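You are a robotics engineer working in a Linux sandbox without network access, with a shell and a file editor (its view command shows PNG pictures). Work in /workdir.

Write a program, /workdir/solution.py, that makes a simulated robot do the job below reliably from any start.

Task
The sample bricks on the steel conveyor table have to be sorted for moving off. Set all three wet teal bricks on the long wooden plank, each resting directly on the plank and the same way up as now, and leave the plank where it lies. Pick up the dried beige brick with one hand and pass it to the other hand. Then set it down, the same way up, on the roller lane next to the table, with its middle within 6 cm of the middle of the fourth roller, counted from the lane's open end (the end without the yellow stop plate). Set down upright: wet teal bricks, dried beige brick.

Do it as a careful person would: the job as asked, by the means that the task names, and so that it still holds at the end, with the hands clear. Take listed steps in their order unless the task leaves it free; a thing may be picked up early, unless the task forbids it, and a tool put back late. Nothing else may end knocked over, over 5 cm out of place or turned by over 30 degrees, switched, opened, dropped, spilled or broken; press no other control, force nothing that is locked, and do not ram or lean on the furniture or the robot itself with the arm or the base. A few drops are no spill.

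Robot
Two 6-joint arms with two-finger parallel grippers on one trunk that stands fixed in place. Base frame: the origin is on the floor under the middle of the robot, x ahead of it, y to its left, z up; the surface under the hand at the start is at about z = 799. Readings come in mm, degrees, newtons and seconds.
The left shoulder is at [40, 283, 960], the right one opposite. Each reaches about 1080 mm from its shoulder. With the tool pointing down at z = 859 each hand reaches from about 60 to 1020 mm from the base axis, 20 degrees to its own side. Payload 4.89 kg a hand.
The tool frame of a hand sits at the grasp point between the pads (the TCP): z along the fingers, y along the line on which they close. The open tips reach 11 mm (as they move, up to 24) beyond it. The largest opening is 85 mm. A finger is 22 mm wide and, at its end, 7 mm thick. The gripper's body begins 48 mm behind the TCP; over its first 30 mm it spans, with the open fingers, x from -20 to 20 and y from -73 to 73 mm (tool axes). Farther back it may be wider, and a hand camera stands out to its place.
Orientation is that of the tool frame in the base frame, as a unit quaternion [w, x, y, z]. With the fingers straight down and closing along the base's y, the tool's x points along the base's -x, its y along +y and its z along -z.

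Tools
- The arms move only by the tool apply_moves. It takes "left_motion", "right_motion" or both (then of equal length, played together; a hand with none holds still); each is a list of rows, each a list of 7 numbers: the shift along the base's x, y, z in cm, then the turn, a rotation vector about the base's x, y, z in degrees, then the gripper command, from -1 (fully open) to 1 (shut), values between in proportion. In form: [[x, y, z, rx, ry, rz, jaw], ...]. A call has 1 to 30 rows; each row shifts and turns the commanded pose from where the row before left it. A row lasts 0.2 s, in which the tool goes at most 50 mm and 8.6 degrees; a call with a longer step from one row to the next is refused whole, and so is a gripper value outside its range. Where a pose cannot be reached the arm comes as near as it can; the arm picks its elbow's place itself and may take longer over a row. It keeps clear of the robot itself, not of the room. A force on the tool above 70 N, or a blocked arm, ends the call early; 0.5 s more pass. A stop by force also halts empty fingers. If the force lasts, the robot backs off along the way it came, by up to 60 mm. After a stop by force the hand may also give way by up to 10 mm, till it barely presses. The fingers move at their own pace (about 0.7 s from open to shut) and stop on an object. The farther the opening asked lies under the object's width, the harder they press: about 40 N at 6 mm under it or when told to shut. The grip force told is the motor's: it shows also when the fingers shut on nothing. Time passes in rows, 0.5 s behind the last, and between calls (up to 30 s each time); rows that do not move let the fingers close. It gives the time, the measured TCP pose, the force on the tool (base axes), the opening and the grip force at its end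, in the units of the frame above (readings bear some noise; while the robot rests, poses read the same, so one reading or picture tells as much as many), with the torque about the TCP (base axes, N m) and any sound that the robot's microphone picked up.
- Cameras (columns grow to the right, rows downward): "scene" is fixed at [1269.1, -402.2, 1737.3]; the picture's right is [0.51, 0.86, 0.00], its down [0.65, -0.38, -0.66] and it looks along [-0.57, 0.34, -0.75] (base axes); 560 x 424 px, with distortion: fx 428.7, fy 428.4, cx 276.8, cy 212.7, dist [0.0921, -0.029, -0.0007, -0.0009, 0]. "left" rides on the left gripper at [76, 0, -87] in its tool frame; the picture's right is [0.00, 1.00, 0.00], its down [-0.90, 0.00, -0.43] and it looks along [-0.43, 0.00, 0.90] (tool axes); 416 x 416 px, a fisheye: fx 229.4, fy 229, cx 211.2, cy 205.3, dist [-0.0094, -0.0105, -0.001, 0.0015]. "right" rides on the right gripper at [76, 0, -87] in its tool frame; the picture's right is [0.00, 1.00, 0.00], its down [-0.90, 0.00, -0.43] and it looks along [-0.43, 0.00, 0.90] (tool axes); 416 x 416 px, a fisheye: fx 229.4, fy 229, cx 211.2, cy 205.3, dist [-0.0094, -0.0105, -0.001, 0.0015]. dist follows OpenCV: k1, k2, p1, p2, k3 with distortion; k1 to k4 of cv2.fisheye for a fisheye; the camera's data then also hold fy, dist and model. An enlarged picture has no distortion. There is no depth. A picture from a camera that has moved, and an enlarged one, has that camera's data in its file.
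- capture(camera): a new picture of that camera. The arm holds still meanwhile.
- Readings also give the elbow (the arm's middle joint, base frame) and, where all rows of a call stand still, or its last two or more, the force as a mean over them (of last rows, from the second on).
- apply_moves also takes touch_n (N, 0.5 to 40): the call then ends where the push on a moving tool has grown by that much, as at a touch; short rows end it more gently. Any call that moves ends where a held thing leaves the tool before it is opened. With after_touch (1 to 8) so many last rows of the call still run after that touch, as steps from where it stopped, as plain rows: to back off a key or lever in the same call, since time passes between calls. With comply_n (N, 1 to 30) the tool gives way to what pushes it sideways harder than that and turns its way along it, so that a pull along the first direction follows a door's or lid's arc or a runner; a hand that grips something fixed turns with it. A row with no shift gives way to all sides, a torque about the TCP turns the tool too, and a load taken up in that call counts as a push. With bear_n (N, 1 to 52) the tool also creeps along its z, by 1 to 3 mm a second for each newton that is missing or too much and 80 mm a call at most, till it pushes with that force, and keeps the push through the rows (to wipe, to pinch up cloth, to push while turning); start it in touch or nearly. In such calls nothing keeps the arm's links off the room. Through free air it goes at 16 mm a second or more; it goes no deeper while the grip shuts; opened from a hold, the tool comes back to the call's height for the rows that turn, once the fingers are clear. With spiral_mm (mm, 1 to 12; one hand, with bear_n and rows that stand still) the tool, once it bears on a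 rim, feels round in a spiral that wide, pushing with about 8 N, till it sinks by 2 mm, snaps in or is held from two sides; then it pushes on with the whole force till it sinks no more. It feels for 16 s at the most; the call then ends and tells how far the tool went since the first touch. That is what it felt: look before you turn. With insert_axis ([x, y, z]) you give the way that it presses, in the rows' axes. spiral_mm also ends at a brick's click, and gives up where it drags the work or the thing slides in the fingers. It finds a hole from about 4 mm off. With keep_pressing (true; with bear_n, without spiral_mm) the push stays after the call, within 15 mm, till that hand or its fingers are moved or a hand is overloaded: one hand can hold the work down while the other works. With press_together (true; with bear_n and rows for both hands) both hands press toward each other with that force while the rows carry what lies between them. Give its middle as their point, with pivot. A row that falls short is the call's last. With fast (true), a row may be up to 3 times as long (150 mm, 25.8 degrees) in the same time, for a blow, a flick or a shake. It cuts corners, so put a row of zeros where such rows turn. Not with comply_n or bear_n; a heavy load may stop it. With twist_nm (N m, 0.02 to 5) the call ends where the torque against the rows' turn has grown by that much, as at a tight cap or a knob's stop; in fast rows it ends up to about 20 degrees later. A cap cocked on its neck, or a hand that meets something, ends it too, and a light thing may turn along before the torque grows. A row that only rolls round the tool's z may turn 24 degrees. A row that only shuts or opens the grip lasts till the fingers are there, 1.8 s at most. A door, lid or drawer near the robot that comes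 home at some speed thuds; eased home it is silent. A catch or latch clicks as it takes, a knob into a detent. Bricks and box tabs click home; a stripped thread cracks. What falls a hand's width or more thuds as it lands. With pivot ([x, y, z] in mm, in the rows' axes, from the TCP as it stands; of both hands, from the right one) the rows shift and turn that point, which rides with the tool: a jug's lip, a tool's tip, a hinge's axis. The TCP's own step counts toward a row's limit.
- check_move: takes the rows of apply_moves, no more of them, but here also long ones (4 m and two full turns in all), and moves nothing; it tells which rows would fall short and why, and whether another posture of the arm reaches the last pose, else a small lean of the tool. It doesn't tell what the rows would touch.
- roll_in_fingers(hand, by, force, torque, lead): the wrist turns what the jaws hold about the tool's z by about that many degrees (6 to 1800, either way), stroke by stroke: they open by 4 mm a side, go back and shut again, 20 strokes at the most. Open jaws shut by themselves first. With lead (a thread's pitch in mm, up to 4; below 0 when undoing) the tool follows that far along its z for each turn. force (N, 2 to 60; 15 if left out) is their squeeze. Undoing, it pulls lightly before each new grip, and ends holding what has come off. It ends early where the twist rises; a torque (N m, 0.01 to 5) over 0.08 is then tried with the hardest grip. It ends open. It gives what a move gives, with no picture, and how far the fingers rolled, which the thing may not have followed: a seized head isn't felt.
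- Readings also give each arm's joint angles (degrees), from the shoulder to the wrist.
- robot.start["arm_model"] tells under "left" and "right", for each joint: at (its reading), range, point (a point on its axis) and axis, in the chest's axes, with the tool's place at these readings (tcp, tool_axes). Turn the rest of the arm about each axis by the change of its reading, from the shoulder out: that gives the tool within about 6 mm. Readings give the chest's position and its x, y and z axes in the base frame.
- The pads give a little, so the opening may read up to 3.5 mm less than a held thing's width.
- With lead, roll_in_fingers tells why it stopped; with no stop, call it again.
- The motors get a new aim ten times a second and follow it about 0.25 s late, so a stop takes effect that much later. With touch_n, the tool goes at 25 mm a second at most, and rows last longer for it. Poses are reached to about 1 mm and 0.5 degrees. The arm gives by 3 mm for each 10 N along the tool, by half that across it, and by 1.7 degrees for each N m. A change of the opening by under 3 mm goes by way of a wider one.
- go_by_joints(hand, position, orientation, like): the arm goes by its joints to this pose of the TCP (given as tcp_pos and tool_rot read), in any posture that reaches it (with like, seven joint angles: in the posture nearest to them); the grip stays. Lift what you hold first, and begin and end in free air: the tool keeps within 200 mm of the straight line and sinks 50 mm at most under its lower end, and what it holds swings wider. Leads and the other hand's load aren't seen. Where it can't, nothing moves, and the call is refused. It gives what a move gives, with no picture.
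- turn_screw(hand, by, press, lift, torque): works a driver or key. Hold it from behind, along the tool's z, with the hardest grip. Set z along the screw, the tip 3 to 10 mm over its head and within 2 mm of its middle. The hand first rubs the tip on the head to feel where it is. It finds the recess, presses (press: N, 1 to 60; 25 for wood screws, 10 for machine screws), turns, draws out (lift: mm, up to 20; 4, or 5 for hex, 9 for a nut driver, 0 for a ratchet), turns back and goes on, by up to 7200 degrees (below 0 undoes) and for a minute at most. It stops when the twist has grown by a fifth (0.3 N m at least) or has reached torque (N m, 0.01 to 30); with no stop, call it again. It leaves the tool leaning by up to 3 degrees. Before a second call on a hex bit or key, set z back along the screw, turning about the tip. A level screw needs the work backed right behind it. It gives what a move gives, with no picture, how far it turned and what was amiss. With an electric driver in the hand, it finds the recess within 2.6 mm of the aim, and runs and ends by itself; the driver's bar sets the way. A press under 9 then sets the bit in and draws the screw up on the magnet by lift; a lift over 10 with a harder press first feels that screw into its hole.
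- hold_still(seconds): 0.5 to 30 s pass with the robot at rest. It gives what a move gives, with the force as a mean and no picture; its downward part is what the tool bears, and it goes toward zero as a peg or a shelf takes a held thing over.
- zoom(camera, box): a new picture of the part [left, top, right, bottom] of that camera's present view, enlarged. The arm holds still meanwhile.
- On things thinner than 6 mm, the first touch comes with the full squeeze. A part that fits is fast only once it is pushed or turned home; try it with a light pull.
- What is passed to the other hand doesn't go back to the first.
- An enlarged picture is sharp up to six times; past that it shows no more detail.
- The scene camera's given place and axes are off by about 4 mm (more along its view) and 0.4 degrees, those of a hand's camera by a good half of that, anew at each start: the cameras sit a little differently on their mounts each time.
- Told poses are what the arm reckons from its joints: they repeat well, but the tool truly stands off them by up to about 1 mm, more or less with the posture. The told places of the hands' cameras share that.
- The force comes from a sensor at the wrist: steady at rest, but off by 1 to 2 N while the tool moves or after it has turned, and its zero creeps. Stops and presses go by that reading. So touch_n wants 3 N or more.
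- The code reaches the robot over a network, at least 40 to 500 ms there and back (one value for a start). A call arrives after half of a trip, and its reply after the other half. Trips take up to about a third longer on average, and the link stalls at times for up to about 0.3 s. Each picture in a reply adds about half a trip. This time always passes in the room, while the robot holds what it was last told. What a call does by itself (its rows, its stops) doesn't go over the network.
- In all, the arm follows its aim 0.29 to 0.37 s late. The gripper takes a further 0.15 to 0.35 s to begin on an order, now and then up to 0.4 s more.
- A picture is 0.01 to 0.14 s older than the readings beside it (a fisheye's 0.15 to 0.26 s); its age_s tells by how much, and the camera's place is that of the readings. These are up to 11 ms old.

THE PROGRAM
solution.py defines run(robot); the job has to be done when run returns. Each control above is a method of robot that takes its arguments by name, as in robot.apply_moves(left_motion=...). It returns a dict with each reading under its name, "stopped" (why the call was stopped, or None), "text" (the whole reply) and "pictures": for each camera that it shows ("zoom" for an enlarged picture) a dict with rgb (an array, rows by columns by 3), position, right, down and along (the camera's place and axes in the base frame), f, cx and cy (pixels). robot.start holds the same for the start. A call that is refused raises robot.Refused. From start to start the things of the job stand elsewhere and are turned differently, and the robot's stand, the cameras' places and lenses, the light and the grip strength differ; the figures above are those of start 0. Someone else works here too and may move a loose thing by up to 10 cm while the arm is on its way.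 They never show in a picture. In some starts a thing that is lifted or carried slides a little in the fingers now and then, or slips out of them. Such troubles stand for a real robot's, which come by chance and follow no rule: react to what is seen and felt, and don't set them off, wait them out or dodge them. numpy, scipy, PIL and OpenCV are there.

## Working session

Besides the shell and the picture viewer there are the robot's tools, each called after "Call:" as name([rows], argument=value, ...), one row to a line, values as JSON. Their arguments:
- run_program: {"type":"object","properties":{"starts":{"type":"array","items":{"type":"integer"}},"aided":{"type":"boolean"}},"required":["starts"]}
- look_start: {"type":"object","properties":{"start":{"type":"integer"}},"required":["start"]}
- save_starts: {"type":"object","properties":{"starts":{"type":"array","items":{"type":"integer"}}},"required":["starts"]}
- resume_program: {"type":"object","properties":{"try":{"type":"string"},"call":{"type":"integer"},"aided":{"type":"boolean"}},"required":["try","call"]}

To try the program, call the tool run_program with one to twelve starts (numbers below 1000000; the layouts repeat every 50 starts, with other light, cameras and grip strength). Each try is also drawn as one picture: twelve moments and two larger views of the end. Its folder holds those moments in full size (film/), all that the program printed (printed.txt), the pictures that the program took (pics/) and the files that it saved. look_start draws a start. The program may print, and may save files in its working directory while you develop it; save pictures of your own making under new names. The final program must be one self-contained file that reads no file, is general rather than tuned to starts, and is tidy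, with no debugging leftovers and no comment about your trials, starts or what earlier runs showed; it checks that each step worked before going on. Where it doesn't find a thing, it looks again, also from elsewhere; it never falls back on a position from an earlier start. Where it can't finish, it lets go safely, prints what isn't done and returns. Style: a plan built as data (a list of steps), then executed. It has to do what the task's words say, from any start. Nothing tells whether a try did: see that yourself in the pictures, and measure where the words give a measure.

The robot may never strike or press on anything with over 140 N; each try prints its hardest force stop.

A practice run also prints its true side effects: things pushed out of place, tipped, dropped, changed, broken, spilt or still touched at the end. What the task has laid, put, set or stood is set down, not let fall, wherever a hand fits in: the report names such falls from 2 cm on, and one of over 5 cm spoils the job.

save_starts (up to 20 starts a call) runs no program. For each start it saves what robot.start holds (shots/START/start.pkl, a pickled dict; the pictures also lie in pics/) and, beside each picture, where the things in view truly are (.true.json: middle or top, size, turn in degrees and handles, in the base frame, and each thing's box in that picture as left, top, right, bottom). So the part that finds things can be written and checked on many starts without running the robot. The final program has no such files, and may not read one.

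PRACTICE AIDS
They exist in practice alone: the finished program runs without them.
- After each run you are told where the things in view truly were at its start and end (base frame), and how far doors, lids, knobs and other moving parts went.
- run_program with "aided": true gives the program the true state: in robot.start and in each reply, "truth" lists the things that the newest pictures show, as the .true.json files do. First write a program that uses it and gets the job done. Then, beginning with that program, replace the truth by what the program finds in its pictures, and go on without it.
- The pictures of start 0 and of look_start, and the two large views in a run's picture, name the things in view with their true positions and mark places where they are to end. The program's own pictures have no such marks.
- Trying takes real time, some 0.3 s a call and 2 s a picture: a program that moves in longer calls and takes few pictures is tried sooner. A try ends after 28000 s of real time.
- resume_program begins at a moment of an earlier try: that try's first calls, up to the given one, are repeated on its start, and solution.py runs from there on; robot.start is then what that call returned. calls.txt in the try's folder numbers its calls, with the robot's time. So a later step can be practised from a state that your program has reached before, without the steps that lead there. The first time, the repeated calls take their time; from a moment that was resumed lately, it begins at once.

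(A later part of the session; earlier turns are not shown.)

```bash
cd /workdir; ls; wc -l parts/*; cat dev/build.sh; cat dev/sumry.sh
```

```text
dev
parts
pics
runs
shots
solution.py
start0
    5 parts/0_head.py
  246 parts/1_geometry.py
  202 parts/2_planner.py
   97 parts/3_arms.py
  124 parts/4_eyes.py
  248 parts/4a_vision.py
  342 parts/5_steps.py
   72 parts/9_dev.py
 1336 total
cd /workdir/parts
python3 - $1 <<'P'
import sys
names = '1_geometry 2_planner 3_arms 4a_vision 4_eyes 5_steps'.split() + (['9_dev'] if sys.argv[1] == 'dev' else [])
read = lambda n: open(n + '.py').read().strip('\n')
open('../solution.py', 'w').write(read('0_head') + '\n' + '\n\n\n'.join(map(read, names)) + '\n')
P
python3 -B -c "import sys; sys.path.insert(0,'..'); import solution"
# troubles with context for a run pattern
for r in /workdir/runs/$1*; do echo "== $r g$(grep -m1 -o ' g [0-9]*' $r/trace.txt)  F0 $(grep survey $r/trace.txt | sed 's/.*F0//' | tr -d '\n' | sed 's/  */ /g' | cut -c1-150)"; grep -v relax $r/trace.txt | grep '^!!\|STOP\|KEPT\|MISSING' | cut -c1-190 | uniq | head -${2:-12}; done
```

```bash
cd /workdir; cat parts/0_head.py parts/1_geometry.py parts/2_planner.py
```

```text
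"""Sets three wet bricks on a plank, and passes a dried brick from hand to hand onto a roller lane.

The things are found by fitting boxes to the cameras' pictures. PLAN, at the end of
this file, lists the steps; the first one that is not yet done is always taken next.
"""
import itertools
import math
from collections import Counter, namedtuple
from contextlib import suppress

import cv2
import numpy as np
from scipy.sparse import coo_matrix
from scipy.sparse.csgraph import dijkstra
from scipy.spatial.transform import Rotation

# Lengths are in mm, angles in degrees, forces in N; all in the base frame.
TABLE = 800.0
WET = np.array([254.0, 76.0, 120.0])
DRY = np.array([239.0, 71.0, 113.0])
WEB = 41.6  # from the dried brick's top down to a finger that bears in its middle hole
PLANK = np.array([160.0, 740.0, 22.0])
LANE = np.array([540.0, 360.0, 30.0])
ROLLER_RADIUS, ROLLER_PITCH, ROLLER_LENGTH = 20.0, 44.0, 330.0
RAIL_TOP = TABLE + LANE[2]
CLEAR_HEIGHT = TABLE + 220
SIDE = {"left": 1, "right": -1}
OPEN, SHUT = -1.0, 1.0
WIDEST, FINGER_PLAY = 85.0, 16.0
FINGERS_DOWN = Rotation.from_euler("y", 180, degrees=True)


class Trouble(Exception):
    """A step did not work out."""


# ---------------------------------------------------------------- geometry
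# A pose is [x, y, z, yaw, pitch, roll]. A hand with all angles at zero points
# down with its camera toward the robot. A footprint is [x, y, yaw, length, width].

def turn(pose):
    return Rotation.from_euler("ZYX", np.asarray(pose, float)[..., 3:6], degrees=True)


def wrap(angle, half=180):
    return (angle + half) % (2 * half) - half


def unit(angle):
    return np.stack([np.cos(np.radians(angle)), np.sin(np.radians(angle))], -1)


def columns(*parts):
    return np.stack(np.broadcast_arrays(*parts), -1).astype(float)


def lifted(pose, by):
    return np.asarray(pose, float) + [0, 0, by, 0, 0, 0]


def backed(pose, by):
    return pose + np.r_[turn(pose).apply([0, 0, by]), 0, 0, 0]


def strip(rear, yaw, start, end, width):
    """The footprint that runs from start to end along yaw, counted from the point rear."""
    middle = rear + unit(yaw) * np.asarray((start + end) / 2)[..., None]
    return columns(middle[..., 0], middle[..., 1], yaw, end - start, width)


def gap(a, b):
    """The clear distance between footprints; below zero where they overlap."""
    apart = a[..., :2] - b[..., :2]
    cos, sin = np.moveaxis(np.abs(unit(a[..., 2] - b[..., 2])), -1, 0)
    gaps = []
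    for own, other in ((a, b), (b, a)):
        for i, (p, q) in enumerate(((cos, sin), (sin, cos))):
            extent = own[..., 3 + i] + other[..., 3] * p + other[..., 4] * q
            gaps.append(np.abs((apart * unit(own[..., 2] + 90 * i)).sum(-1)) - extent / 2)
    return np.max(np.broadcast_arrays(*gaps), 0)


def spare_reach(hand, pose):
    """How far the arm is from full stretch at a pose; below zero if it cannot take it."""
    pose = np.asarray(pose, float)
    fingers = (turn(pose) * FINGERS_DOWN).apply([0, 0, 1])
    shoulder = 60, 420 * SIDE[hand], 960
    wrist = pose[..., :3] - 242 * fingers - shoulder
    radius = np.maximum(np.hypot(wrist[..., 0], wrist[..., 1]), 135)
    pan = np.arctan2(wrist[..., 1], wrist[..., 0]) + SIDE[hand] * np.arcsin(134 / radius)
    normal = columns(-np.sin(pan), np.cos(pan), 0)
    link = np.cross(fingers, normal)
    sine = np.linalg.norm(link, axis=-1)
    wrist = wrist - 100 * link / sine[..., None]
    stretch = np.linalg.norm(wrist - normal * (wrist * normal).sum(-1)[..., None], axis=-1)
    twist_ok = (np.abs(pose[..., 3] - np.degrees(pan)) < 160) & (np.abs(pose[..., 3]) < 172)
    wrist_ok = (sine > 0.35) & (shoulder[2] + wrist[..., 2] > TABLE + 90)
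    return np.where(twist_ok & wrist_ok & (stretch > 250), 817 - stretch, -1000.0)


class Box(namedtuple("Box", "size x y z yaw tilt roll", defaults=(0.0, 0.0))):
    """A box: its size, the place of its middle, its heading, and how far its front end and left side are raised."""

    @classmethod
    def standing(cls, size, xy, yaw, base=TABLE):
        return cls(size, *xy, base + size[2] / 2, yaw)

    @property
    def xy(self):
        return np.array([self.x, self.y])

    @property
    def middle(self):
        return np.array([self.x, self.y, self.z])

    @property
    def axes(self):
        """The box's own axes, as rows."""
        (c, s), (ct, st), (cr, sr) = unit([self.yaw, self.tilt, self.roll])
        leaning = np.array([[ct, 0, st], [-st * sr, cr, ct * sr], [-st * cr, -sr, ct * cr]])
        return leaning @ np.array([[c, s, 0], [-s, c, 0], [0, 0, 1]])

    @property
    def bottom(self):
        return self.z - np.abs(self.axes[:, 2]) @ self.size / 2

    @property
    def top(self):
        return 2 * self.z - self.bottom

    @property
    def rear(self):
        """Where the middle of the rear bottom edge is."""
        return self.middle - (self.size * [0.5, 0, 0.5]) @ self.axes

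    @property
    def footprint(self):
        return np.array([self.x, self.y, self.yaw, np.abs(unit(self.tilt)) @ self.size[[0, 2]], self.size[1]])

    @property
    def corners(self):
        return self.middle + np.array(list(itertools.product((-0.5, 0.5), repeat=3))) * self.size @ self.axes

    def facing(self, yaw):
        """The same box, described by that one of its two headings that is nearer to yaw."""
        sign = 1 if abs(wrap(self.yaw - yaw)) < 90 else -1
        return self._replace(yaw=yaw + wrap(self.yaw - yaw, 90), tilt=sign * self.tilt, roll=sign * self.roll)

    def meets(self, other):
        """Whether two bricks would take up the same room."""
        return min(self.size[2], other.size[2]) > PLANK[2] and gap(self.footprint, other.footprint) < -10

    def hides(self, eye, points):
        """Which points lie behind this box, seen from eye."""
        start, rays = (eye - self.middle) @ self.axes.T, (points - eye) @ self.axes.T + 1e-9
        a, b = (-self.size / 2 - start) / rays, (self.size / 2 - start) / rays
        enter, leave = np.minimum(a, b).max(-1), np.maximum(a, b).min(-1)
        return (enter < leave) & (enter < 0.99) & (leave > 0)


def lip_distance(plank, xy):
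    """How far a point lies before the plank's near edge."""
    return (plank.xy - xy) @ unit(plank.yaw) - PLANK[0] / 2


def at_rest(size, xy, yaw, plank):
    """How a brick rests at a place: on the table, on the plank, or leaning on the plank's near edge."""
    brick = Box.standing(size, xy, yaw)
    if plank is None or gap(brick.footprint, plank.footprint) > -8:
        return brick
    if lip_distance(plank, xy) < 0:
        return Box.standing(size, xy, yaw, plank.top)
    brick = brick.facing(plank.yaw)
    for _ in range(6):
        run = lip_distance(plank, brick.rear[:2]) / max(unit(brick.yaw) @ unit(plank.yaw), 0.3)
        brick = brick._replace(tilt=np.degrees(np.arctan2(PLANK[2], max(run, 40))))
    return brick._replace(z=brick.z + TABLE - brick.bottom).facing(yaw)


class Grip(namedtuple("Grip", "along height lean")):
    """A hold from above: the TCP's place from the rear bottom edge, and the fingers' lean toward the front."""

    slack = 0.0

    @classmethod
    def of(cls, brick, pose):
        """The hold that a hand at this pose has on a brick."""
        along, _, height = brick.axes @ (pose[:3] - brick.rear)
        return cls(along, height, -pose[4] - brick.tilt)

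    def pose(self, rear, yaw, tilt, base=TABLE):
        """The hand's pose while the brick's front is raised by tilt about its rear bottom edge."""
        cos, sin = np.moveaxis(unit(tilt), -1, 0)
        xy = rear + unit(yaw) * np.asarray(self.along * cos - self.height * sin)[..., None]
        z = base + self.along * sin + self.height * cos
        return columns(xy[..., 0], xy[..., 1], z, yaw, -tilt - self.lean, 0)

    def on(self, brick):
        """The hand's pose on a brick."""
        return self.pose(brick.rear[:2], brick.yaw, brick.tilt, brick.rear[2])

    def held(self, size, pose):
        """The brick that a hand at this pose holds."""
        brick = Box(size, 0, 0, 0, pose[3], -pose[4] - self.lean)
        return Box(size, *(pose[:3] - self.on(brick)[:3]), brick.yaw, brick.tilt)

    def width(self, size):
        return size[1]

    def depth(self, size):
        return size[2] - self.height

    def slips(self, brick, slid):
        """What the hold may have become if the brick has slid down that far, and turned between the pads."""
        return [self + np.r_[slid * brick.axes[[0, 2], 2] + [along, 0], lean]
                for along, lean in itertools.product((-4, 0, 4), (-7, -3.5, 0, 3.5, 7))]


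class Hook(namedtuple("Hook", "across yaw roll")):
    """A hold from the side, with one finger in a brick's middle hole and the other one on its top:
    how far the TCP is to the left of the brick's middle, and how the hand is turned against the brick."""

    lean = 0.0

    @classmethod
    def of(cls, brick, pose):
        return cls(brick.axes[1] @ (pose[:3] - brick.middle), pose[3] - brick.yaw, pose[5] - brick.roll)

    @property
    def slack(self):
        """How far the brick hangs out of square with the fingers."""
        return wrap(self.roll, 45)

    def on(self, brick):
        place = brick.middle + np.array([0, self.across, (brick.size[2] - WEB) / 2]) @ brick.axes
        return np.r_[place, brick.yaw + self.yaw, -brick.tilt, brick.roll + self.roll]

    def held(self, size, pose):
        angles = pose[3] - self.yaw, -pose[4], pose[5] - self.roll
        return Box(size, *(pose[:3] - self.on(Box(size, 0, 0, 0, *angles))[:3]), *angles)

    def width(self, size):
        return WEB

    def depth(self, size):
        return size[1] / 2 - abs(self.across)

    def slips(self, brick, slid):
        return [self + np.array([slid * np.sign(self.across), yaw, roll])
                for yaw, roll in itertools.product((-3, 0, 3), (-6, -3, 0, 3, 6))]


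# ---------------------------------------------------------------- routes
# The fingers cannot bear a wet brick's whole weight. So the hand lifts only its
# front and wheels it like a barrow: straight on, or round its rear bottom edge.

GRIP_DEPTH = 25.0
TRAVEL_TILT = 14.0
LIP_CLEARANCE = 9.0
LEAST_PITCH, EASY_PITCH = 116.0, 134.0
GIVEN_UP = 1e4
Haul = namedtuple("Haul", "cost brick route grip overhang lean place end")


class Routes:
    """The cheapest ways for a brick's rear edge over a lattice of places and headings."""

    CELL = 12.0
    STEPS = np.array(sorted(
        (v for v in itertools.product(range(-4, 5), repeat=2) if math.gcd(*v) == 1),
        key=lambda v: math.atan2(v[1], v[0])))

    def __init__(self, brick, obstacles, area):
        self.start, self.obstacles = np.r_[brick.rear[:2], brick.yaw], obstacles
        axes = np.array([unit(brick.yaw), unit(brick.yaw + 90)]) * self.CELL
        corners = np.array(list(itertools.product(*np.transpose(area)))) - self.start[:2]
        cells = corners @ np.linalg.inv(axes)
        low = np.floor(np.minimum(cells.min(0), 0)).astype(int)
        high = np.ceil(np.maximum(cells.max(0), 0)).astype(int)
        turns = np.degrees(np.arctan2(self.STEPS[:, 1], self.STEPS[:, 0]))
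        i, j, k = np.meshgrid(*map(np.arange, low, high + 1), np.arange(len(turns)), indexing="ij")
        xy = self.start[:2] + columns(i, j) @ axes
        self.nodes = columns(xy[..., 0], xy[..., 1], brick.yaw + turns[k]).reshape(-1, 3)
        room = np.full(len(self.nodes), -1.0)
        start = np.ravel_multi_index((*-low, np.argmin(np.abs(turns))), i.shape)
        inside = np.all((self.nodes[:, :2] >= area[0]) & (self.nodes[:, :2] <= area[1]), 1)
        inside &= np.abs(self.nodes[:, 2]) < 150
        room[inside] = self.room(self.nodes[inside])
        room[start] = max(room[start], 0)
        toll = np.full(len(self.nodes), np.inf)
        toll[room >= 0] = self.toll(self.nodes[room >= 0], room[room >= 0])

        index = np.arange(i.size).reshape(i.shape)
        edges = []
        for n, (di, dj) in enumerate(self.STEPS):
            here = index[max(0, -di):i.shape[0] - max(0, di), max(0, -dj):i.shape[1] - max(0, dj), n].ravel()
            there = here + (di * i.shape[1] + dj) * i.shape[2]
            edges.append((here, there, self.CELL * math.hypot(di, dj)))
            if n:
                edges.append((index[..., n - 1].ravel(), index[..., n].ravel(), 4 * (turns[n] - turns[n - 1])))
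        a, b, cost = map(np.concatenate, zip(*((a, b, (toll[a] + toll[b]) / 2 * d) for a, b, d in edges)))
        free = np.isfinite(cost)
        graph = coo_matrix((cost[free], (a[free], b[free])), shape=(i.size, i.size)).tocsr()
        self.cost, self.before = dijkstra(graph, False, start, True)

    @staticmethod
    def toll(nodes, room):
        """The cost of a mm of way: higher close to other things, and near the end of the arm's reach."""
        reach = spare_reach("left", Grip(0.8 * WET[0], WET[2], 0).pose(nodes[:, :2], nodes[:, 2], 0))
        return 1 + 2 * np.clip(1 - room / 25, 0, 1) + np.clip(2 - reach / 15, 0, 12)

    def room(self, nodes):
        """The clearance to spare. Near the start a brick may stay as close to a thing as it stood."""
        away = np.linalg.norm((nodes - self.start) * [1, 1, 3], axis=-1)
        slope = np.tan(np.radians(TRAVEL_TILT))
        room = np.full(away.shape, 99.0)
        for other in self.obstacles:
            height = other.top - TABLE
            span = -min(height, WET[2]) * slope, min((height + LIP_CLEARANCE) / slope, WET[0])
            at_start = gap(strip(self.start[:2], self.start[2], *span, WET[1]), other.footprint)
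            margin = np.minimum(20 if height > 60 else 8, at_start - 2 + 0.04 * away)
            shape = strip(nodes[..., :2], nodes[..., 2], *span, WET[1])
            room = np.minimum(room, gap(shape, other.footprint) - margin)
        return room

    def to(self, node):
        """The corners of the way to a node."""
        way = []
        while node >= 0:
            way.insert(0, self.nodes[node])
            node = self.before[node]
        turning = [a[2] != b[2] for a, b in zip(way, way[1:])]
        corners = [way[n] for n in range(1, len(turning)) if turning[n] != turning[n - 1]]
        return np.array([way[0], *corners, way[-1]])


def fine(route):
    """A route with points close enough together for the hand to follow its arcs."""
    points = [route[0]]
    for a, b in zip(route, route[1:]):
        points.extend(np.linspace(a, b, 2 + int(np.abs((b - a) / [40, 40, 4]).max()))[1:])
    return np.array(points)


def travel_tilt(brick):
    return max(TRAVEL_TILT, brick.tilt + 6)


def ramp(plank, rear, grip, overhang, least_tilt):
    """The hand's poses that pull a brick, its front rising, up to the plank's near edge."""
    short = np.linspace(max(lip_distance(plank, rear), overhang), overhang, 25)
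    tilt = np.maximum(least_tilt, np.degrees(np.arctan2(PLANK[2] + LIP_CLEARANCE, 0.6 * short + 0.4 * overhang)))
    places = rear + unit(plank.yaw) * (lip_distance(plank, rear) - short)[:, None]
    return grip.pose(places, plank.yaw, tilt)


def rock_down(plank, rear, grip, overhang, lean):
    """The hand's poses that lay a brick on the plank's edge and rock it down flat, ending with that lean."""
    lip = rear + unit(plank.yaw) * lip_distance(plank, rear)
    tilt = np.linspace(np.degrees(np.arctan2(PLANK[2], overhang)), 0, 7)
    back, down = (np.hypot(PLANK[2], overhang) * unit(tilt)).T
    poses = grip.pose(lip - unit(plank.yaw) * back[:, None], plank.yaw, tilt, TABLE + PLANK[2] - down)
    poses[:, 4] = -np.linspace(max(tilt[0] + grip.lean, min(lean, tilt[0] + 5)), max(lean, grip.lean), len(poses))
    return poses


# Ways to hold and land a brick, from the easiest on the fingers to the farthest reaching:
# the grip's distance from the brick's middle, the overhang left, and the hand's last lean.
LANDINGS = ((85, 66, 0), (85, 66, 12), (85, 66, 22), (72, 72, 26), (60, 82, 28), (52, 92, 28))
# A brick too far off for upright fingers is gripped at a slant.
SLANTS = (0, 12, 24)


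def place_on(plank, xy):
    """How far along the plank a point lies."""
    return (xy - plank.xy) @ unit(plank.yaw + 90)


def hauls(brick, plank, loaded, blocks, area):
    """The cheapest haul of a brick, front first, to each free place across the plank."""
    blocks, tilt = blocks + loaded, travel_tilt(brick)
    fingers = strip(brick.xy, brick.yaw, 50, 100, 102)
    if any(gap(fingers, other.footprint) < 0 for other in blocks if other.top > RAIL_TOP):
        return []
    routes = Routes(brick, blocks + [plank], area)
    nodes = np.flatnonzero(np.isfinite(routes.cost) & (np.abs(routes.nodes[:, 2] - plank.yaw) < 7.5))
    rear = routes.nodes[nodes, :2]
    short, place = lip_distance(plank, rear), place_on(plank, rear)
    lane = strip(rear, plank.yaw, -30, short + PLANK[0] + 30, WET[1])
    room = np.min([gap(lane, other.footprint) for other in blocks], 0)
    pitch = np.abs(place[:, None] - [place_on(plank, other.xy) for other in loaded]).min(1, initial=EASY_PITCH)
    cost = routes.cost[nodes] + short * (1 + 2 * np.clip(1 - (room - 20) / 25, 0, 1))
    cost += 4 * np.abs(routes.nodes[nodes, 2] - plank.yaw) + 6 * (EASY_PITCH - pitch)
    usable = (short > 90) & (np.abs(place) < PLANK[1] / 2 - WET[1] / 2 - 30) & (room > 12) & (pitch >= LEAST_PITCH)
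    usable &= routes.room(columns(rear[:, 0], rear[:, 1], plank.yaw)) >= 0
    found, tried = [], set()
    for n in sorted(np.flatnonzero(usable), key=cost.__getitem__):
        if place[n] // 15 in tried:
            continue
        tried.add(place[n] // 15)
        route = np.vstack([routes.to(nodes[n]), [*rear[n], plank.yaw]])
        way = fine(route)
        for slant, (rank, (offset, overhang, lean)) in itertools.product(SLANTS, enumerate(LANDINGS)):
            grip = Grip(WET[0] / 2 + offset, WET[2] - GRIP_DEPTH + slant / 6, slant)
            poses = np.vstack([
                grip.on(brick), grip.pose(way[:, :2], way[:, 2], tilt),
                ramp(plank, rear[n], grip, overhang, tilt), rock_down(plank, rear[n], grip, overhang, lean)])
            if spare_reach("left", poses).min() > 16:
                middle = rear[n] + unit(plank.yaw) * (short[n] - np.hypot(PLANK[2], overhang) + WET[0] / 2)
                end = Box.standing(WET, middle, plank.yaw, plank.top)
                effort = cost[n] + 25 * rank ** 2 + 60 * slant
                found.append(Haul(effort, brick, route, grip, overhang, lean, place[n], end))
                break
    return found


def plan_hauls(waiting, loaded, plank, blocks, area):
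    """Hauls, in their order, that bring as many of the waiting bricks onto the plank as can be."""

    def choices(n, standing, others):
        headings = [wrap(waiting[n].yaw + half) for half in (0, 180)]
        bricks = [waiting[n].facing(yaw) for yaw in headings if abs(yaw) < 140]
        return [haul for brick in bricks if brick.tilt >= 0 for haul in
                hauls(brick, plank, standing, blocks + [waiting[m] for m in others], area)]

    def outlook(rest, taken):
        """What the rest would cost if no other brick stood in their way."""
        if not rest:
            return 0
        costs = [haul.cost + outlook(rest[1:], taken + [haul.place]) for haul in unhindered[rest[0]]
                 if all(abs(haul.place - place) >= LEAST_PITCH + 6 for place in taken)]
        return min(costs, default=GIVEN_UP * len(rest))

    def search(rest, standing):
        taken = [place_on(plank, brick.xy) for brick in standing]
        options = []
        for n in rest:
            others = [m for m in rest if m != n]
            options += [(haul.cost + outlook(others, taken + [haul.place]), haul, others)
                        for haul in choices(n, standing, others)]
        best, tried = (GIVEN_UP * len(rest), []), []
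        for bound, haul, others in sorted(options, key=lambda option: option[0]):
            if bound > 0.85 * best[0] and best[1] or len(tried) == 4:
                break
            if not any(others == o and abs(haul.place - place) < 70 for o, place in tried):
                tried.append((others, haul.place))
                cost, plan = search(others, standing + [haul.end])
                best = min(best, (haul.cost + cost, [haul] + plan), key=lambda result: result[0])
        return best

    unhindered = [choices(n, loaded, []) for n in range(len(waiting))] if len(waiting) > 1 else None
    return search(list(range(len(waiting))), loaded)[1]
```

```bash
cd /workdir; cat parts/3_arms.py parts/9_dev.py
```

```text
# ---------------------------------------------------------------- arms

class Arms:
    """Moves the hands through poses and keeps their newest readings."""

    GIVE = np.array([0.15, 0.15, 0.3])

    def __init__(self, robot):
        self.robot = robot
        self.readings = dict(robot.start)
        self.jaw = dict.fromkeys(SIDE, OPEN)

    def pose(self, hand):
        w, x, y, z = self.readings[f"{hand}_tool_rot"]
        angles = (Rotation.from_quat([x, y, z, w]) * FINGERS_DOWN.inv()).as_euler("ZYX", degrees=True)
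        return np.r_[self.readings[f"{hand}_tcp_pos"], angles]

    def force(self, hand):
        return np.array(self.readings[f"{hand}_wrist_force"])

    def load(self, hand):
        return -self.force(hand)[2]

    def width(self, hand):
        return self.readings[f"{hand}_grip_width"]

    def squeeze(self, hand):
        return self.readings[f"{hand}_grasp_force"]

    def holds(self, hand):
        return self.jaw[hand] == SHUT and self.width(hand) > WEB - 6

    def send(self, rows, **options):
        motions = {f"{hand}_motion": np.c_[steps, np.full(len(steps), self.jaw[hand])].tolist()
                   for hand, steps in rows.items()}
        self.readings.update(self.robot.apply_moves(**motions, **options))
        return self.readings["stopped"]

    def move(self, paths, speed=40.0, **options):
        """Takes hands through their poses at so many mm a row, starting and stopping softly."""
        paths = {hand: np.vstack([self.pose(hand), path]) for hand, path in paths.items()}
        steps = [np.diff(path, axis=0) for path in paths.values()]
        lengths = np.max([np.maximum(np.linalg.norm(s[:, :3], axis=1), 5.5 * np.linalg.norm(s[:, 3:], axis=1))
                          for s in steps], 0)
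        marks = np.r_[0, np.cumsum(lengths + 1e-6)]
        calls = math.ceil(marks[-1] / speed / 27)
        count = math.ceil(marks[-1] / speed / calls) + 2
        pace = np.minimum(3, np.minimum(np.arange(count) + 1, count - np.arange(count)))
        for call in range(calls):
            progress = (call + np.r_[0, np.cumsum(pace)] / pace.sum()) * marks[-1] / calls
            rows = {}
            for hand, path in paths.items():
                poses = columns(*(np.interp(progress, marks, column) for column in path.T))
                turns = turn(poses[1:]) * turn(poses[:-1]).inv()
                rows[hand] = np.c_[np.diff(poses[:, :3], axis=0) / 10, turns.as_rotvec(degrees=True)]
            stopped = self.send(rows, **options)
            if stopped:
                self.readings.update(self.robot.hold_still(seconds=0.5))
                raise Trouble(stopped)

    def set_jaw(self, hand, value):
        self.jaw[hand] = value
        self.send({hand: np.zeros((2, 6))})

    def open_around(self, hand, width):
        self.set_jaw(hand, max(OPEN, SHUT - 2 * (width + FINGER_PLAY) / WIDEST))

    def relax(self, hand, rounds=5):
        """Gives way to the force on a hand until what it holds rests on something else."""
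        for _ in range(rounds):
            force = self.force(hand)
            if np.all(np.abs(force) < [6, 6, 4]):
                break
            with suppress(Trouble):
                self.move({hand: [self.pose(hand) + np.r_[force * self.GIVE, 0, 0, 0]]}, speed=3)

    def release(self, hand):
        """Loosens the fingers and draws them off along their own line; a little higher, as an unloaded arm sinks."""
        if self.jaw[hand] == SHUT:
            self.open_around(hand, self.width(hand))
        pose = self.pose(hand)
        for goal in (lifted(backed(pose, 42), 4), lifted(backed(pose, 52), 20)):
            for _ in range(3):
                with suppress(Trouble):
                    self.move({hand: [goal]}, speed=12)
                    break
        self.jaw[hand] = OPEN

    def travel(self, goals):
        """Takes empty hands to their goals, above everything on the table."""
        paths = {}
        for hand, goal in goals.items():
            ends = self.pose(hand), np.asarray(goal, float)
            paths[hand] = [*(lifted(end, max(0, CLEAR_HEIGHT - end[2])) for end in ends), goal]
        self.move(paths)



# ---- development hooks
import pickle, sys
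np.set_printoptions(precision=1, suppress=True, linewidth=220)
LOG = []; JOINTS = []
FORCE_HOOK = False
TRACE = None
_print = print
def trace(*a): _print(*a, file=TRACE, flush=True)
def print(*a): trace('!!', *a); _print(*[str(x)[:130] for x in a])
def _look(self, *cameras):
    out = []; tag = sys._getframe(1).f_code.co_name
    for cam in cameras:
        rep = self.robot.capture(camera=cam); arms = self.arms
        LOG.append(dict(tag=tag, cam=cam, pic=rep['pictures'][cam], truth=rep.get('truth'), pose={h: arms.pose(h) for h in SIDE}, t=arms.readings['time_s'], width={h: arms.width(h) for h in SIDE}))
        out.append(View(cam, rep['pictures'][cam], arms.pose(cam) if cam in SIDE else None))
    return out
Eyes.look = _look
def _near(xy, n=8):
    tr = [t for e in LOG[:-n-1:-1] for t in e['truth'] or [] if 'brick' in t['name'] or 'plank' in t['name']]
    return min(tr, key=lambda t: np.linalg.norm(np.array(t['centre'][:2]) - xy) // 25) if tr else None
def _fmt(b):
    t = _near(b.xy)
    return f"{b.middle} y{b.yaw:.0f}" + (f" t{b.tilt:.0f}" if b.tilt else '') + (f" e{np.linalg.norm(b.middle - t['centre']):.0f}" if t else '')
_make_out = Eyes.make_out
def make_out(self, views):
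    m = _make_out(self, views); s = self.scene
    trace(f"{self.arms.readings['time_s']:.0f} survey", 'MISSING ' + m if m else ' | '.join(map(_fmt, [*s.wet, s.dry, s.plank])) + f' r4 {s.roller}', 'F0', *[self.arms.force(h).round().astype(int) for h in SIDE])
    return m
Eyes.make_out = make_out
_check_grip = Eyes.check_grip
def check_grip(self, hand, size, grip, *c):
    g = _check_grip(self, hand, size, grip, *c); p = self.arms.pose(hand); t = _near(g.held(size, p).xy, 2); txt = ''
    if t and isinstance(g, Hook):
        B = g.held(size, p); txt = f"err {B.middle - t['centre']} yaw {wrap(B.yaw - t['yaw'], 90):.1f} roll {B.roll:.1f}/{t['tilt']}"
    elif t:
        T = Box(size, *t['centre'], p[3], t['tilt'] * (1 if size is WET else -1)); a, _, z = T.axes @ (p[:3] - T.rear); txt = f"true {np.array([a, z, -p[4] - T.tilt])}"
    trace('   grip', hand, np.array(g), 'KEPT' if g is grip else '', txt)
    return g
Eyes.check_grip = check_grip
_plan_hauls = plan_hauls
def plan_hauls(*a):
    P = _plan_hauls(*a)
    trace('   plan', [f"c{p.cost:.0f} y{p.brick.y:.0f} {p.brick.yaw:.0f}>{p.place:.0f} n{len(p.route)} o{p.overhang} l{p.lean}" for p in P])
    return P
_send = Arms.send
def send(self, rows, **options):
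    out = _send(self, rows, **options); l = self.readings
    f = sys._getframe(1)
    while f.f_code.co_name in ('move', 'set_jaw', 'open_around', 'travel', '<lambda>', 'persist'): f = f.f_back
    for h in rows:
        if self.jaw[h] != OPEN or out:
            p = self.pose(h); txt = ''
            tr = [t for t in l.get('truth') or [] if 'brick' in t['name']]
            if tr:
                t = min(tr, key=lambda t: np.linalg.norm(t['centre'] - p[:3]))
                txt = f"| {np.array(t['centre'], int)} y{t['yaw']:.0f} t{t['tilt']} in {turn(p).inv().apply(t['centre'] - p[:3]).round().astype(int)}"
            trace(f"{l['time_s']:.0f} {f.f_code.co_name[:8]} {h[0]}", p.round().astype(int), 'F', self.force(h).round().astype(int), 'w', l[h + '_grip_width'], 'g', round(l[h + '_grasp_force']), txt, ('STOP ' + out[:110]) if out else '')
        JOINTS.append((l['time_s'], h, l[h + '_joint angles'], self.pose(h)))
    return out
Arms.send = send
_init = Job.__init__
def init(self, robot):
    _init(self, robot); self.weak = FORCE_HOOK
Job.__init__ = init
_run = run
def run(robot):
    global TRACE
    TRACE = open('trace.txt', 'w')
    try: _run(robot)
    finally: TRACE.close(); pickle.dump(dict(start=robot.start, log=LOG, joints=JOINTS), open('log.pkl', 'wb'))
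```

```bash
cd /workdir; cat parts/4a_vision.py parts/4_eyes.py
```

```text
# ---------------------------------------------------------------- seeing

CAMERAS = ("scene", "left", "right")
MOUNT_PLAY = ([3, 3, 5, 5, 5, 5], [2, 2, 2, 3, 3, 3], [2, 2, 2, 3, 3, 3])
CELL = 4.0
GRID = columns(*np.meshgrid(np.arange(200, 1200, CELL), np.arange(-720, 1160, CELL), indexing="ij"), 0)


def sample(image, uv):
    uv = uv.astype(np.float32)
    return cv2.remap(image, uv[..., 0], uv[..., 1], cv2.INTER_LINEAR, borderMode=cv2.BORDER_REPLICATE)


class View:
    """A picture with its camera. A mount is that camera's shift (mm) and turn (mrad) from its told place."""

    def __init__(self, camera, picture, hand_pose=None):
        self.camera, self.index, self.lens, self.hand_pose = camera, CAMERAS.index(camera), picture, hand_pose
        self.eye = np.array(picture["position"], float)
        self.axes = np.array([picture[axis] for axis in ("right", "down", "along")], float)
        self.colour = cv2.GaussianBlur(np.log(picture["rgb"].astype(np.float32) + 12), (0, 0), 0.7)

    def project(self, points, mounts):
        mount = mounts[self.index]
        a, b, c = mount[3:] / 1000
        local = ((points - self.eye) @ self.axes.T - mount[:3]) @ np.array([[1, -c, b], [c, 1, -a], [-b, a, 1]])
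        x, y, z = np.moveaxis(local, -1, 0)
        k = self.lens.get("dist", [0] * 5)
        if self.lens.get("model") == "fisheye":
            r = np.hypot(x, y) + 1e-9
            angle = np.arctan2(r, z)
            scale = angle * np.polyval([*k[3::-1], 1], angle ** 2) / r
            u, v = x * scale, y * scale
        else:
            x, y = np.clip([x / np.maximum(z, 1), y / np.maximum(z, 1)], -1.1, 1.1)
            r2 = x * x + y * y
            scale = np.polyval([k[4], k[1], k[0], 1], r2)
            u = x * scale + 2 * k[2] * x * y + k[3] * (r2 + 2 * x * x)
            v = y * scale + 2 * k[3] * x * y + k[2] * (r2 + 2 * y * y)
        return columns(self.lens["cx"] + self.lens["f"] * u, self.lens["cy"] + self.lens.get("fy", self.lens["f"]) * v)

    def sees(self, points, uv, boxes=()):
        """Which points are in the picture, and behind neither the camera's own fingers nor a box."""
        seen = np.all((uv > 3) & (uv < np.array(self.colour.shape[1::-1]) - 4), -1)
        if self.hand_pose is not None:
            seen &= np.hypot(uv[..., 0] - self.lens["cx"], uv[..., 1] - self.lens["cy"]) < 0.98 * self.lens["f"]
            tool = (turn(self.hand_pose) * FINGERS_DOWN).as_matrix()
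            eye, rays = (self.eye - self.hand_pose[:3]) @ tool, (points - self.eye) @ tool
            share = (eye[0] - 12) / np.maximum(-rays[..., 0], 1e-6)
            _, y, z = np.moveaxis(eye + share[..., None] * rays, -1, 0)
            seen &= (share > 1) | ((z > -44) & (np.abs(y) < np.minimum(27, z + 66))) | (z > 22)
        for box in boxes:
            seen &= ~box.hides(self.eye, points)
        return seen

    def plan(self, height, mounts, boxes=()):
        """The picture laid out on the grid at a height, and where it shows that level."""
        points = GRID + [0, 0, height]
        uv = self.project(points, mounts)
        return sample(self.colour, uv), self.sees(points, uv, boxes)


def outline_guesses(views, mounts, size, height, count, boxes=(), bonus=None, allowed=None):
    """The places and headings at which a rectangle at that height best follows the pictures' edges."""
    total, weight = 0, 0.4
    for view in views:
        image, seen = view.plan(height, mounts, boxes)
        dx, dy = (cv2.Sobel(image, -1, *order, scale=1 / 8) for order in ((0, 1), (1, 0)))
        tensor = np.dstack([(dx * dx - dy * dy).sum(-1), 2 * (dx * dy).sum(-1), (dx * dx + dy * dy).sum(-1)])
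        tensor = cv2.GaussianBlur(tensor, (0, 0), 1.0)
        total = total + seen[..., None] * tensor[..., :2] / (tensor[..., 2:] + 0.02 ** 2)
        weight = weight + seen[..., None]
    grain = cv2.GaussianBlur((total / weight).astype(np.float32), (0, 0), 0.8)
    along, across = np.round(size[:2] / CELL / 2).astype(int)
    span = int(np.hypot(*grain.shape[:2]))
    found = []
    for yaw in np.arange(-90, 90, 3.0) if size[0] > size[1] else np.arange(-24, 24.1, 1.0):
        spin = cv2.getRotationMatrix2D((grain.shape[1] / 2, grain.shape[0] / 2), -yaw, 1)
        spin[:, 2] += span / 2 - np.array(grain.shape[1::-1]) / 2
        facing = cv2.warpAffine((grain @ unit(2 * yaw)).astype(np.float32), spin, (span, span))
        ends, sides = cv2.blur(facing, (2 * across - 1, 1)), cv2.blur(-facing, (1, 2 * along - 1))
        ends, sides = np.sqrt(np.maximum(ends, 0) + 0.02), np.sqrt(np.maximum(sides, 0) + 0.02)
        score = sum(0.2 * np.roll(ends, sign * along, 0) + 0.3 * np.roll(sides, sign * across, 1) for sign in (1, -1))
        if bonus is not None:
            score += cv2.blur(cv2.warpAffine(bonus, spin, (span, span)), (2 * across - 1, 2 * along - 1))
        rows, cols = np.nonzero((score == cv2.dilate(score, np.ones((9, 9)))) & (score > 0.35))
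        cells = columns(cols, rows, 1) @ cv2.invertAffineTransform(spin).T
        found.append(np.c_[score[rows, cols], GRID[0, 0, :2] + CELL * cells[:, ::-1], np.full(len(rows), yaw)])
    found = np.vstack(found)
    if allowed is not None:
        found = found[allowed(columns(*found[:, 1:].T, *size[:2]))]
    guesses = []
    while len(found) and len(guesses) < count:
        best = found[np.argmax(found[:, 0]), 1:]
        guesses.append(best)
        found = found[(np.abs(found[:, 1:3] - best[:2]).max(1) > 16) | (np.abs(wrap(found[:, 3] - best[2], 90)) > 12)]
    return guesses


def teal(views, mounts, points):
    """How much like a wet brick the points look (0 to 1), taking the steel table as neutral."""
    total, count = 0, 0.3
    for view in views:
        steel = GRID[60:180:5, 150:380:5] + [0, 0, TABLE]
        uv = view.project(steel, mounts)
        colours = sample(view.colour, uv)[view.sees(steel, uv)]
        if len(colours) > 40:
            neutral = np.median(colours[colours[:, 1] >= np.median(colours[:, 1])], 0)
            uv = view.project(points, mounts)
            red, green, _ = np.moveaxis(sample(view.colour, uv) - neutral, -1, 0)
            seen = view.sees(points, uv)
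            total, count = total + seen * np.clip((green - red - 0.03) / 0.05, 0, 1) * (green < -0.1), count + seen
    return np.float32(total / count)


def edge_pieces(box, eye):
    """Short runs of points, in the box's own axes, along those of its edges that face eye; and their weights."""
    out = (eye - box.middle) @ box.axes.T
    shown = np.sign(out) * (np.abs(out) - box.size / 2 > 0)
    pieces, weights = [], []
    for axis, signs in itertools.product(range(3), itertools.product((-1, 1), repeat=2)):
        others = [n for n in range(3) if n != axis]
        if box.size[axis] < 30 or not np.any(shown[others] == signs):
            continue
        count = int(np.clip(box.size[axis] / 28, 3, 16))
        points = np.zeros((count, 5, 3))
        points[..., others] = signs * box.size[others] / 2
        points[..., axis] = np.linspace(-0.47, 0.47, count * 5).reshape(count, 5) * box.size[axis]
        pieces.append(points)
        weights += [(6.0 if axis < 2 and signs[1] > 0 else 2.0) / count] * count
    return np.concatenate(pieces), np.array(weights)


Edges = namedtuple("Edges", "points normals targets weights strength miss")


def find_edges(view, mounts, box, reach, boxes):
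    """Looks across each visible piece of a box's edges, up to reach mm away, for the edge in the picture."""
    local, weights = edge_pieces(box, view.eye)
    points = box.middle + local @ box.axes
    uv = view.project(points, mounts)
    seen = view.sees(points, uv, boxes).all(1) & (np.linalg.norm(uv[:, -1] - uv[:, 0], axis=-1) > 2)
    if not seen.any():
        return None
    local, weights, points, uv = local[seen], weights[seen], points[seen], uv[seen]
    normals = np.gradient(uv, axis=1)[..., ::-1] * [1, -1]
    normals /= np.linalg.norm(normals, axis=-1, keepdims=True)
    pixels_per_mm = view.lens["f"] / np.linalg.norm(points[:, 2] - view.eye, axis=-1)
    step = np.maximum(reach * pixels_per_mm / 8, 0.4)
    offsets = np.arange(-10, 11) * step[:, None]
    probes = uv[:, :, None] + normals[:, :, None] * offsets[:, None, :, None]
    profile = sample(view.colour, probes.reshape(len(uv), -1, 2)).reshape(len(uv), 5, -1, 3).mean(1)
    contrast = np.linalg.norm(profile[:, 2:] - profile[:, :-2], axis=-1) / np.minimum(step, 1.5)[:, None]
    peaks = (contrast[:, 1:-1] >= contrast[:, 2:]) & (contrast[:, 1:-1] >= contrast[:, :-2])
    rating = peaks * contrast[:, 1:-1] / (contrast[:, 1:-1] + 0.08) * np.exp(-np.arange(-8, 9) ** 2 / 100)
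    rows, best = np.arange(len(uv)), rating.argmax(1) + 1
    before, peak, after = (contrast[rows, best + n] for n in (-1, 0, 1))
    shift = (best - 9 + np.clip((after - before) / (4 * peak - 2 * before - 2 * after + 1e-9), -0.5, 0.5)) * step
    strength = peaks.any(1) * peak ** 2 / (peak ** 2 + 0.05 ** 2)
    noise = np.hypot(0.7, 0.25 * pixels_per_mm)
    targets = ((uv[:, 2] * normals[:, 2]).sum(-1) + shift) / noise
    return Edges(local[:, 2], normals[:, 2] / noise[:, None], targets, weights, strength, shift / noise)


class Fitter:
    """Fits boxes to pictures by their edges, and learns meanwhile how the cameras truly sit."""

    def __init__(self):
        self.mounts = np.zeros((3, 6))
        self.certainty = np.diag(1 / np.ravel(MOUNT_PLAY) ** 2)

    def fit(self, views, shapes, guesses, boxes=(), reaches=(12, 8, 5, 3, 3), learn=False):
        """Each shape makes a box of three numbers. Returns the boxes, and how well the pictures bear them out."""
        values = np.r_[self.mounts.ravel(), np.ravel(guesses)]

        def unpack(values, n):
            return values[:18].reshape(3, 6), shapes[n](values[18 + 3 * n:21 + 3 * n])

        def misses(view, edges, mounts, box):
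            return (view.project(box.middle + edges.points @ box.axes, mounts) * edges.normals).sum(-1) - edges.targets

        def measure(reach):
            fitted = [unpack(values, n)[1] for n in range(len(shapes))]
            for view, (n, box) in itertools.product(views, enumerate(fitted)):
                edges = find_edges(view, unpack(values, n)[0], box, reach, [*boxes, *fitted[:n], *fitted[n + 1:]])
                if edges is not None:
                    yield view, n, edges

        prior = np.diag(np.r_[np.zeros(18), np.full(len(values) - 18, 1e-3)])
        prior[:18, :18] = self.certainty
        for reach in reaches:
            slopes, errors, weights = [np.zeros((0, len(values)))], [[]], [[]]
            for view, n, edges in measure(reach):
                slope = np.zeros((len(edges.miss), len(values)))
                for column in [*range(6 * view.index, 6 * view.index + 6), *range(18 + 3 * n, 21 + 3 * n)]:
                    nudged = values + 0.01 * (np.arange(len(values)) == column)
                    slope[:, column] = (misses(view, edges, *unpack(nudged, n)) + edges.miss) / 0.01
                slopes.append(slope)
                errors.append(edges.miss)
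                weights.append(edges.weights * edges.strength)
            slopes, errors, weights = map(np.concatenate, (slopes, errors, weights))
            pull = np.r_[self.certainty @ (self.mounts.ravel() - values[:18]), np.zeros(len(values) - 18)]
            change = np.zeros(len(values))
            for tolerance in (reach / 2, reach / 4, 1):
                trusted = slopes.T * weights / (1 + ((errors - slopes @ change) / max(tolerance, 1)) ** 2)
                normal = trusted @ slopes + prior
                change = np.linalg.solve(normal, trusted @ errors + pull)
            values = values + change
        agreed, looked = np.zeros(len(shapes)), np.full(len(shapes), 4.0)
        for _, n, edges in measure(3):
            agreed[n] += edges.weights @ (edges.strength * np.exp(-edges.miss ** 2 / 3))
            looked[n] += edges.weights.sum()
        if learn:
            self.mounts, self.certainty = values[:18].reshape(3, 6), np.linalg.inv(np.linalg.inv(normal)[:18, :18])
        return [unpack(values, n)[1] for n in range(len(shapes))], agreed / looked


def resting(size, plank=None):
    return lambda values: at_rest(size, values[:2], values[2], plank)


def placing(box):
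    return box.x, box.y, box.yaw


def find_fourth_roller(view, mounts):
    """The rollers show as a row of bright ridges; they are counted from the end without the yellow plate."""
    image, seen = view.plan(TABLE - ROLLER_RADIUS, mounts)
    pitch, length = round(ROLLER_PITCH / CELL), round(ROLLER_LENGTH / CELL) | 1
    grey = image.mean(-1)
    flanks = np.maximum(np.roll(grey, pitch // 2, 0), np.roll(grey, -(pitch // 2), 0))
    ridge = cv2.blur((np.clip(grey - flanks, -0.15, 0.15) * seen).astype(np.float32), (length, 1))
    comb = sum(np.roll(ridge, -pitch * n, 0) for n in range(6)) / 6
    row, column = np.unravel_index(comb.argmax(), comb.shape)
    if comb[row, column] < 0.09:
        return None
    ends = []
    for step in (-pitch, pitch):
        end = row
        while 0 <= end + step < len(ridge) and ridge[end + step, column] > 0.35 * comb[row, column]:
            end += step
        beyond = np.clip(end + step * np.arange(1, 5), 0, len(ridge) - 1)
        red, green, blue = image[beyond, column - 12:column + 13].mean(1).T
        ends.append((np.max(((red + green) / 2 - blue) * seen[beyond, column]), seen[beyond[0], column], end, step))
    (plain, in_sight, first, outward), (yellow, *_) = sorted(ends)
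    return GRID[first - 3 * outward, column, :2] if in_sight and yellow > plain + 0.4 else None


Scene = namedtuple("Scene", "wet dry plank roller lane")

# Where the hands look from: the usual round, and further rounds for when something is not found.
LOOKOUTS = (
    ({"left": [660, 110, 1250, -80, 0, 0], "right": [560, -350, 1200, 0, 0, 0]},
     {"left": [640, 380, 1250, 0, -12, 0]},
     {"left": [660, 640, 1250, 80, 0, 0], "right": [380, -450, 1200, 0, 0, 0]}),
    ({"left": [620, 780, 1200, -20, -8, 0], "right": [620, -300, 1250, 0, -8, 0]},
     {"left": [700, 330, 1220, 70, 0, 0], "right": [500, -400, 1250, 0, -8, 0]},
     {"left": [560, 450, 1230, -30, -15, 0]}),
)


class Eyes:
    """Finds the things of the job, and checks on them while the hands work."""

    def __init__(self, robot, arms):
        self.robot, self.arms = robot, arms
        self.fitter = Fitter()
        self.scene = Scene([], None, None, None, None)

    def look(self, *cameras):
        return [View(camera, self.robot.capture(camera=camera)["pictures"][camera],
                     self.arms.pose(camera) if camera in SIDE else None) for camera in cameras]

    def survey(self):
        views = []
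        for lookouts in LOOKOUTS:
            for goals in lookouts:
                self.arms.travel(goals)
                views += self.look(*goals)
            views += self.look("scene")
            missing = self.make_out(views)
            if not missing:
                return self.scene
        raise Trouble(f"cannot find {missing}")

    def rated(self, views, shape, guesses, boxes):
        """The boxes that the guesses lead to and that stand clear of the others, each with its rating, best first."""
        fits = [self.fitter.fit(views, [shape], [guess], boxes) for guess in guesses]
        return sorted(((rating, box) for (box,), (rating,) in fits if not any(map(box.meets, boxes))),
                      key=lambda fit: -fit[0])

    def find_wet(self, views, guesses, plank):
        wet = []
        for rating, box in self.rated(views, resting(WET, plank), guesses, []):
            top = box.middle + columns(*np.meshgrid([-0.4, 0, 0.4], [-0.3, 0, 0.3]), 0.5) * WET @ box.axes
            if rating > 0.45 and teal(views, self.fitter.mounts, top).mean() > 0.4 and not any(map(box.meets, wet)):
                wet.append(box)
        return wet[:3]

    def find_one(self, views, size, least, last, boxes, allowed=None):
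        guesses = outline_guesses(views, self.fitter.mounts, size, TABLE + size[2], 8, boxes, allowed=allowed)
        fits = self.rated(views, resting(size), guesses + ([placing(last)] if last else []), boxes)
        return fits[0][1] if fits and fits[0][0] > least else None

    def make_out(self, views):
        """Finds all things in the views and keeps them as the scene; or names one that is missing."""
        last, mounts = self.scene, self.fitter.mounts
        rollers = [last.roller] + [find_fourth_roller(view, mounts) for view in views if view.camera == "right"]
        roller = next((place for place in rollers if place is not None), None)
        if roller is None:
            return "the lane's fourth roller"
        lane = Box.standing(LANE, roller + [LANE[0] / 2 - 3.5 * ROLLER_PITCH, 0], 0)
        guesses = [placing(brick) for brick in last.wet]
        for level in (TABLE + WET[2], TABLE + PLANK[2] + WET[2]):
            bonus = teal(views, mounts, GRID + [0, 0, level]) / 2
            guesses += outline_guesses(views, mounts, WET, level, 7, bonus=bonus)
        wet = self.find_wet(views, guesses, last.plank)
        dry = self.find_one(views, DRY, 0.68, last.dry, wet)
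        if dry is None:
            return "the dried brick standing upright"
        plank = self.find_one(views, PLANK, 0.5, last.plank, [*wet, dry], lambda spot: gap(spot, lane.footprint) > -60)
        if plank is None:
            return "the plank"
        if last.plank is None or np.linalg.norm(plank.xy - last.plank.xy) > 10:
            wet = self.find_wet(views, guesses, plank)
        if len(wet) < 3:
            return "three wet bricks standing upright"
        shapes = [resting(WET, plank)] * 3 + [resting(DRY)]
        (*wet, dry), _ = self.fitter.fit(views, shapes, [placing(box) for box in (*wet, dry)], learn=True)
        (plank,), _ = self.fitter.fit(views, [resting(PLANK)], [placing(plank)], [*wet, dry], reaches=(5, 3, 3))
        self.scene = Scene(wet, dry, plank, roller, lane)
        return None

    def others(self, box):
        """The bricks of the scene apart from this one."""
        return sorted([*self.scene.wet, self.scene.dry], key=lambda brick: np.linalg.norm(brick.xy - box.xy))[1:]

    def confirm(self, views, box, shape, boxes):
        """The box as the views show it, unless they show it clearly better at some other place."""
        guesses = outline_guesses(views, self.fitter.mounts, box.size, box.top, 3, boxes,
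                                  allowed=lambda spot: np.linalg.norm(spot[:, :2] - box.xy, axis=1) < 130)
        (here,), (rating,) = self.fitter.fit(views, [shape], [placing(box)], boxes)
        here = here.facing(box.yaw)
        better = [there for elsewhere, there in self.rated(views, shape, guesses, boxes) if elsewhere > rating + 0.06]
        for seen in (here, *better[:1]):
            if rating < 0.25 or np.linalg.norm(seen.xy - box.xy) > 16 or abs(wrap(seen.yaw - box.yaw, 90)) > 4:
                raise Trouble("something has been moved")
        return here

    def check_brick(self, hand, brick):
        return self.confirm(self.look(hand, "scene"), brick, resting(brick.size, self.scene.plank), self.others(brick))

    def check_plank(self, hand, bricks):
        self.confirm(self.look(hand, "scene"), self.scene.plank, resting(PLANK), bricks)

    def check_grip(self, hand, size, grip, *cameras):
        """How a held brick now lies in the fingers. The larger a change, the more clearly it has to show."""
        pose, views = self.arms.pose(hand), self.look(hand, "scene", *cameras)
        boxes = self.scene.wet if size is DRY else []

        def shape(values):
            return grip._make(values).held(size, pose)

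        def fit(guess, reaches=()):
            (brick,), (rating,) = self.fitter.fit(views, [shape], [guess], boxes, reaches)
            return rating, grip.of(brick, pose)

        guesses = [max(map(fit, grip.slips(shape(grip), slid)))[1] for slid in range(0, 33, 3)]
        fits = [fit(grip, (3, 2, 2))] + [fit(guess, (4, 3, 2, 2)) for guess in guesses]
        rating, seen = max(fits, key=lambda found: found[0] - 0.006 * math.dist(found[1], grip))
        return seen if rating > 0.4 else grip
```

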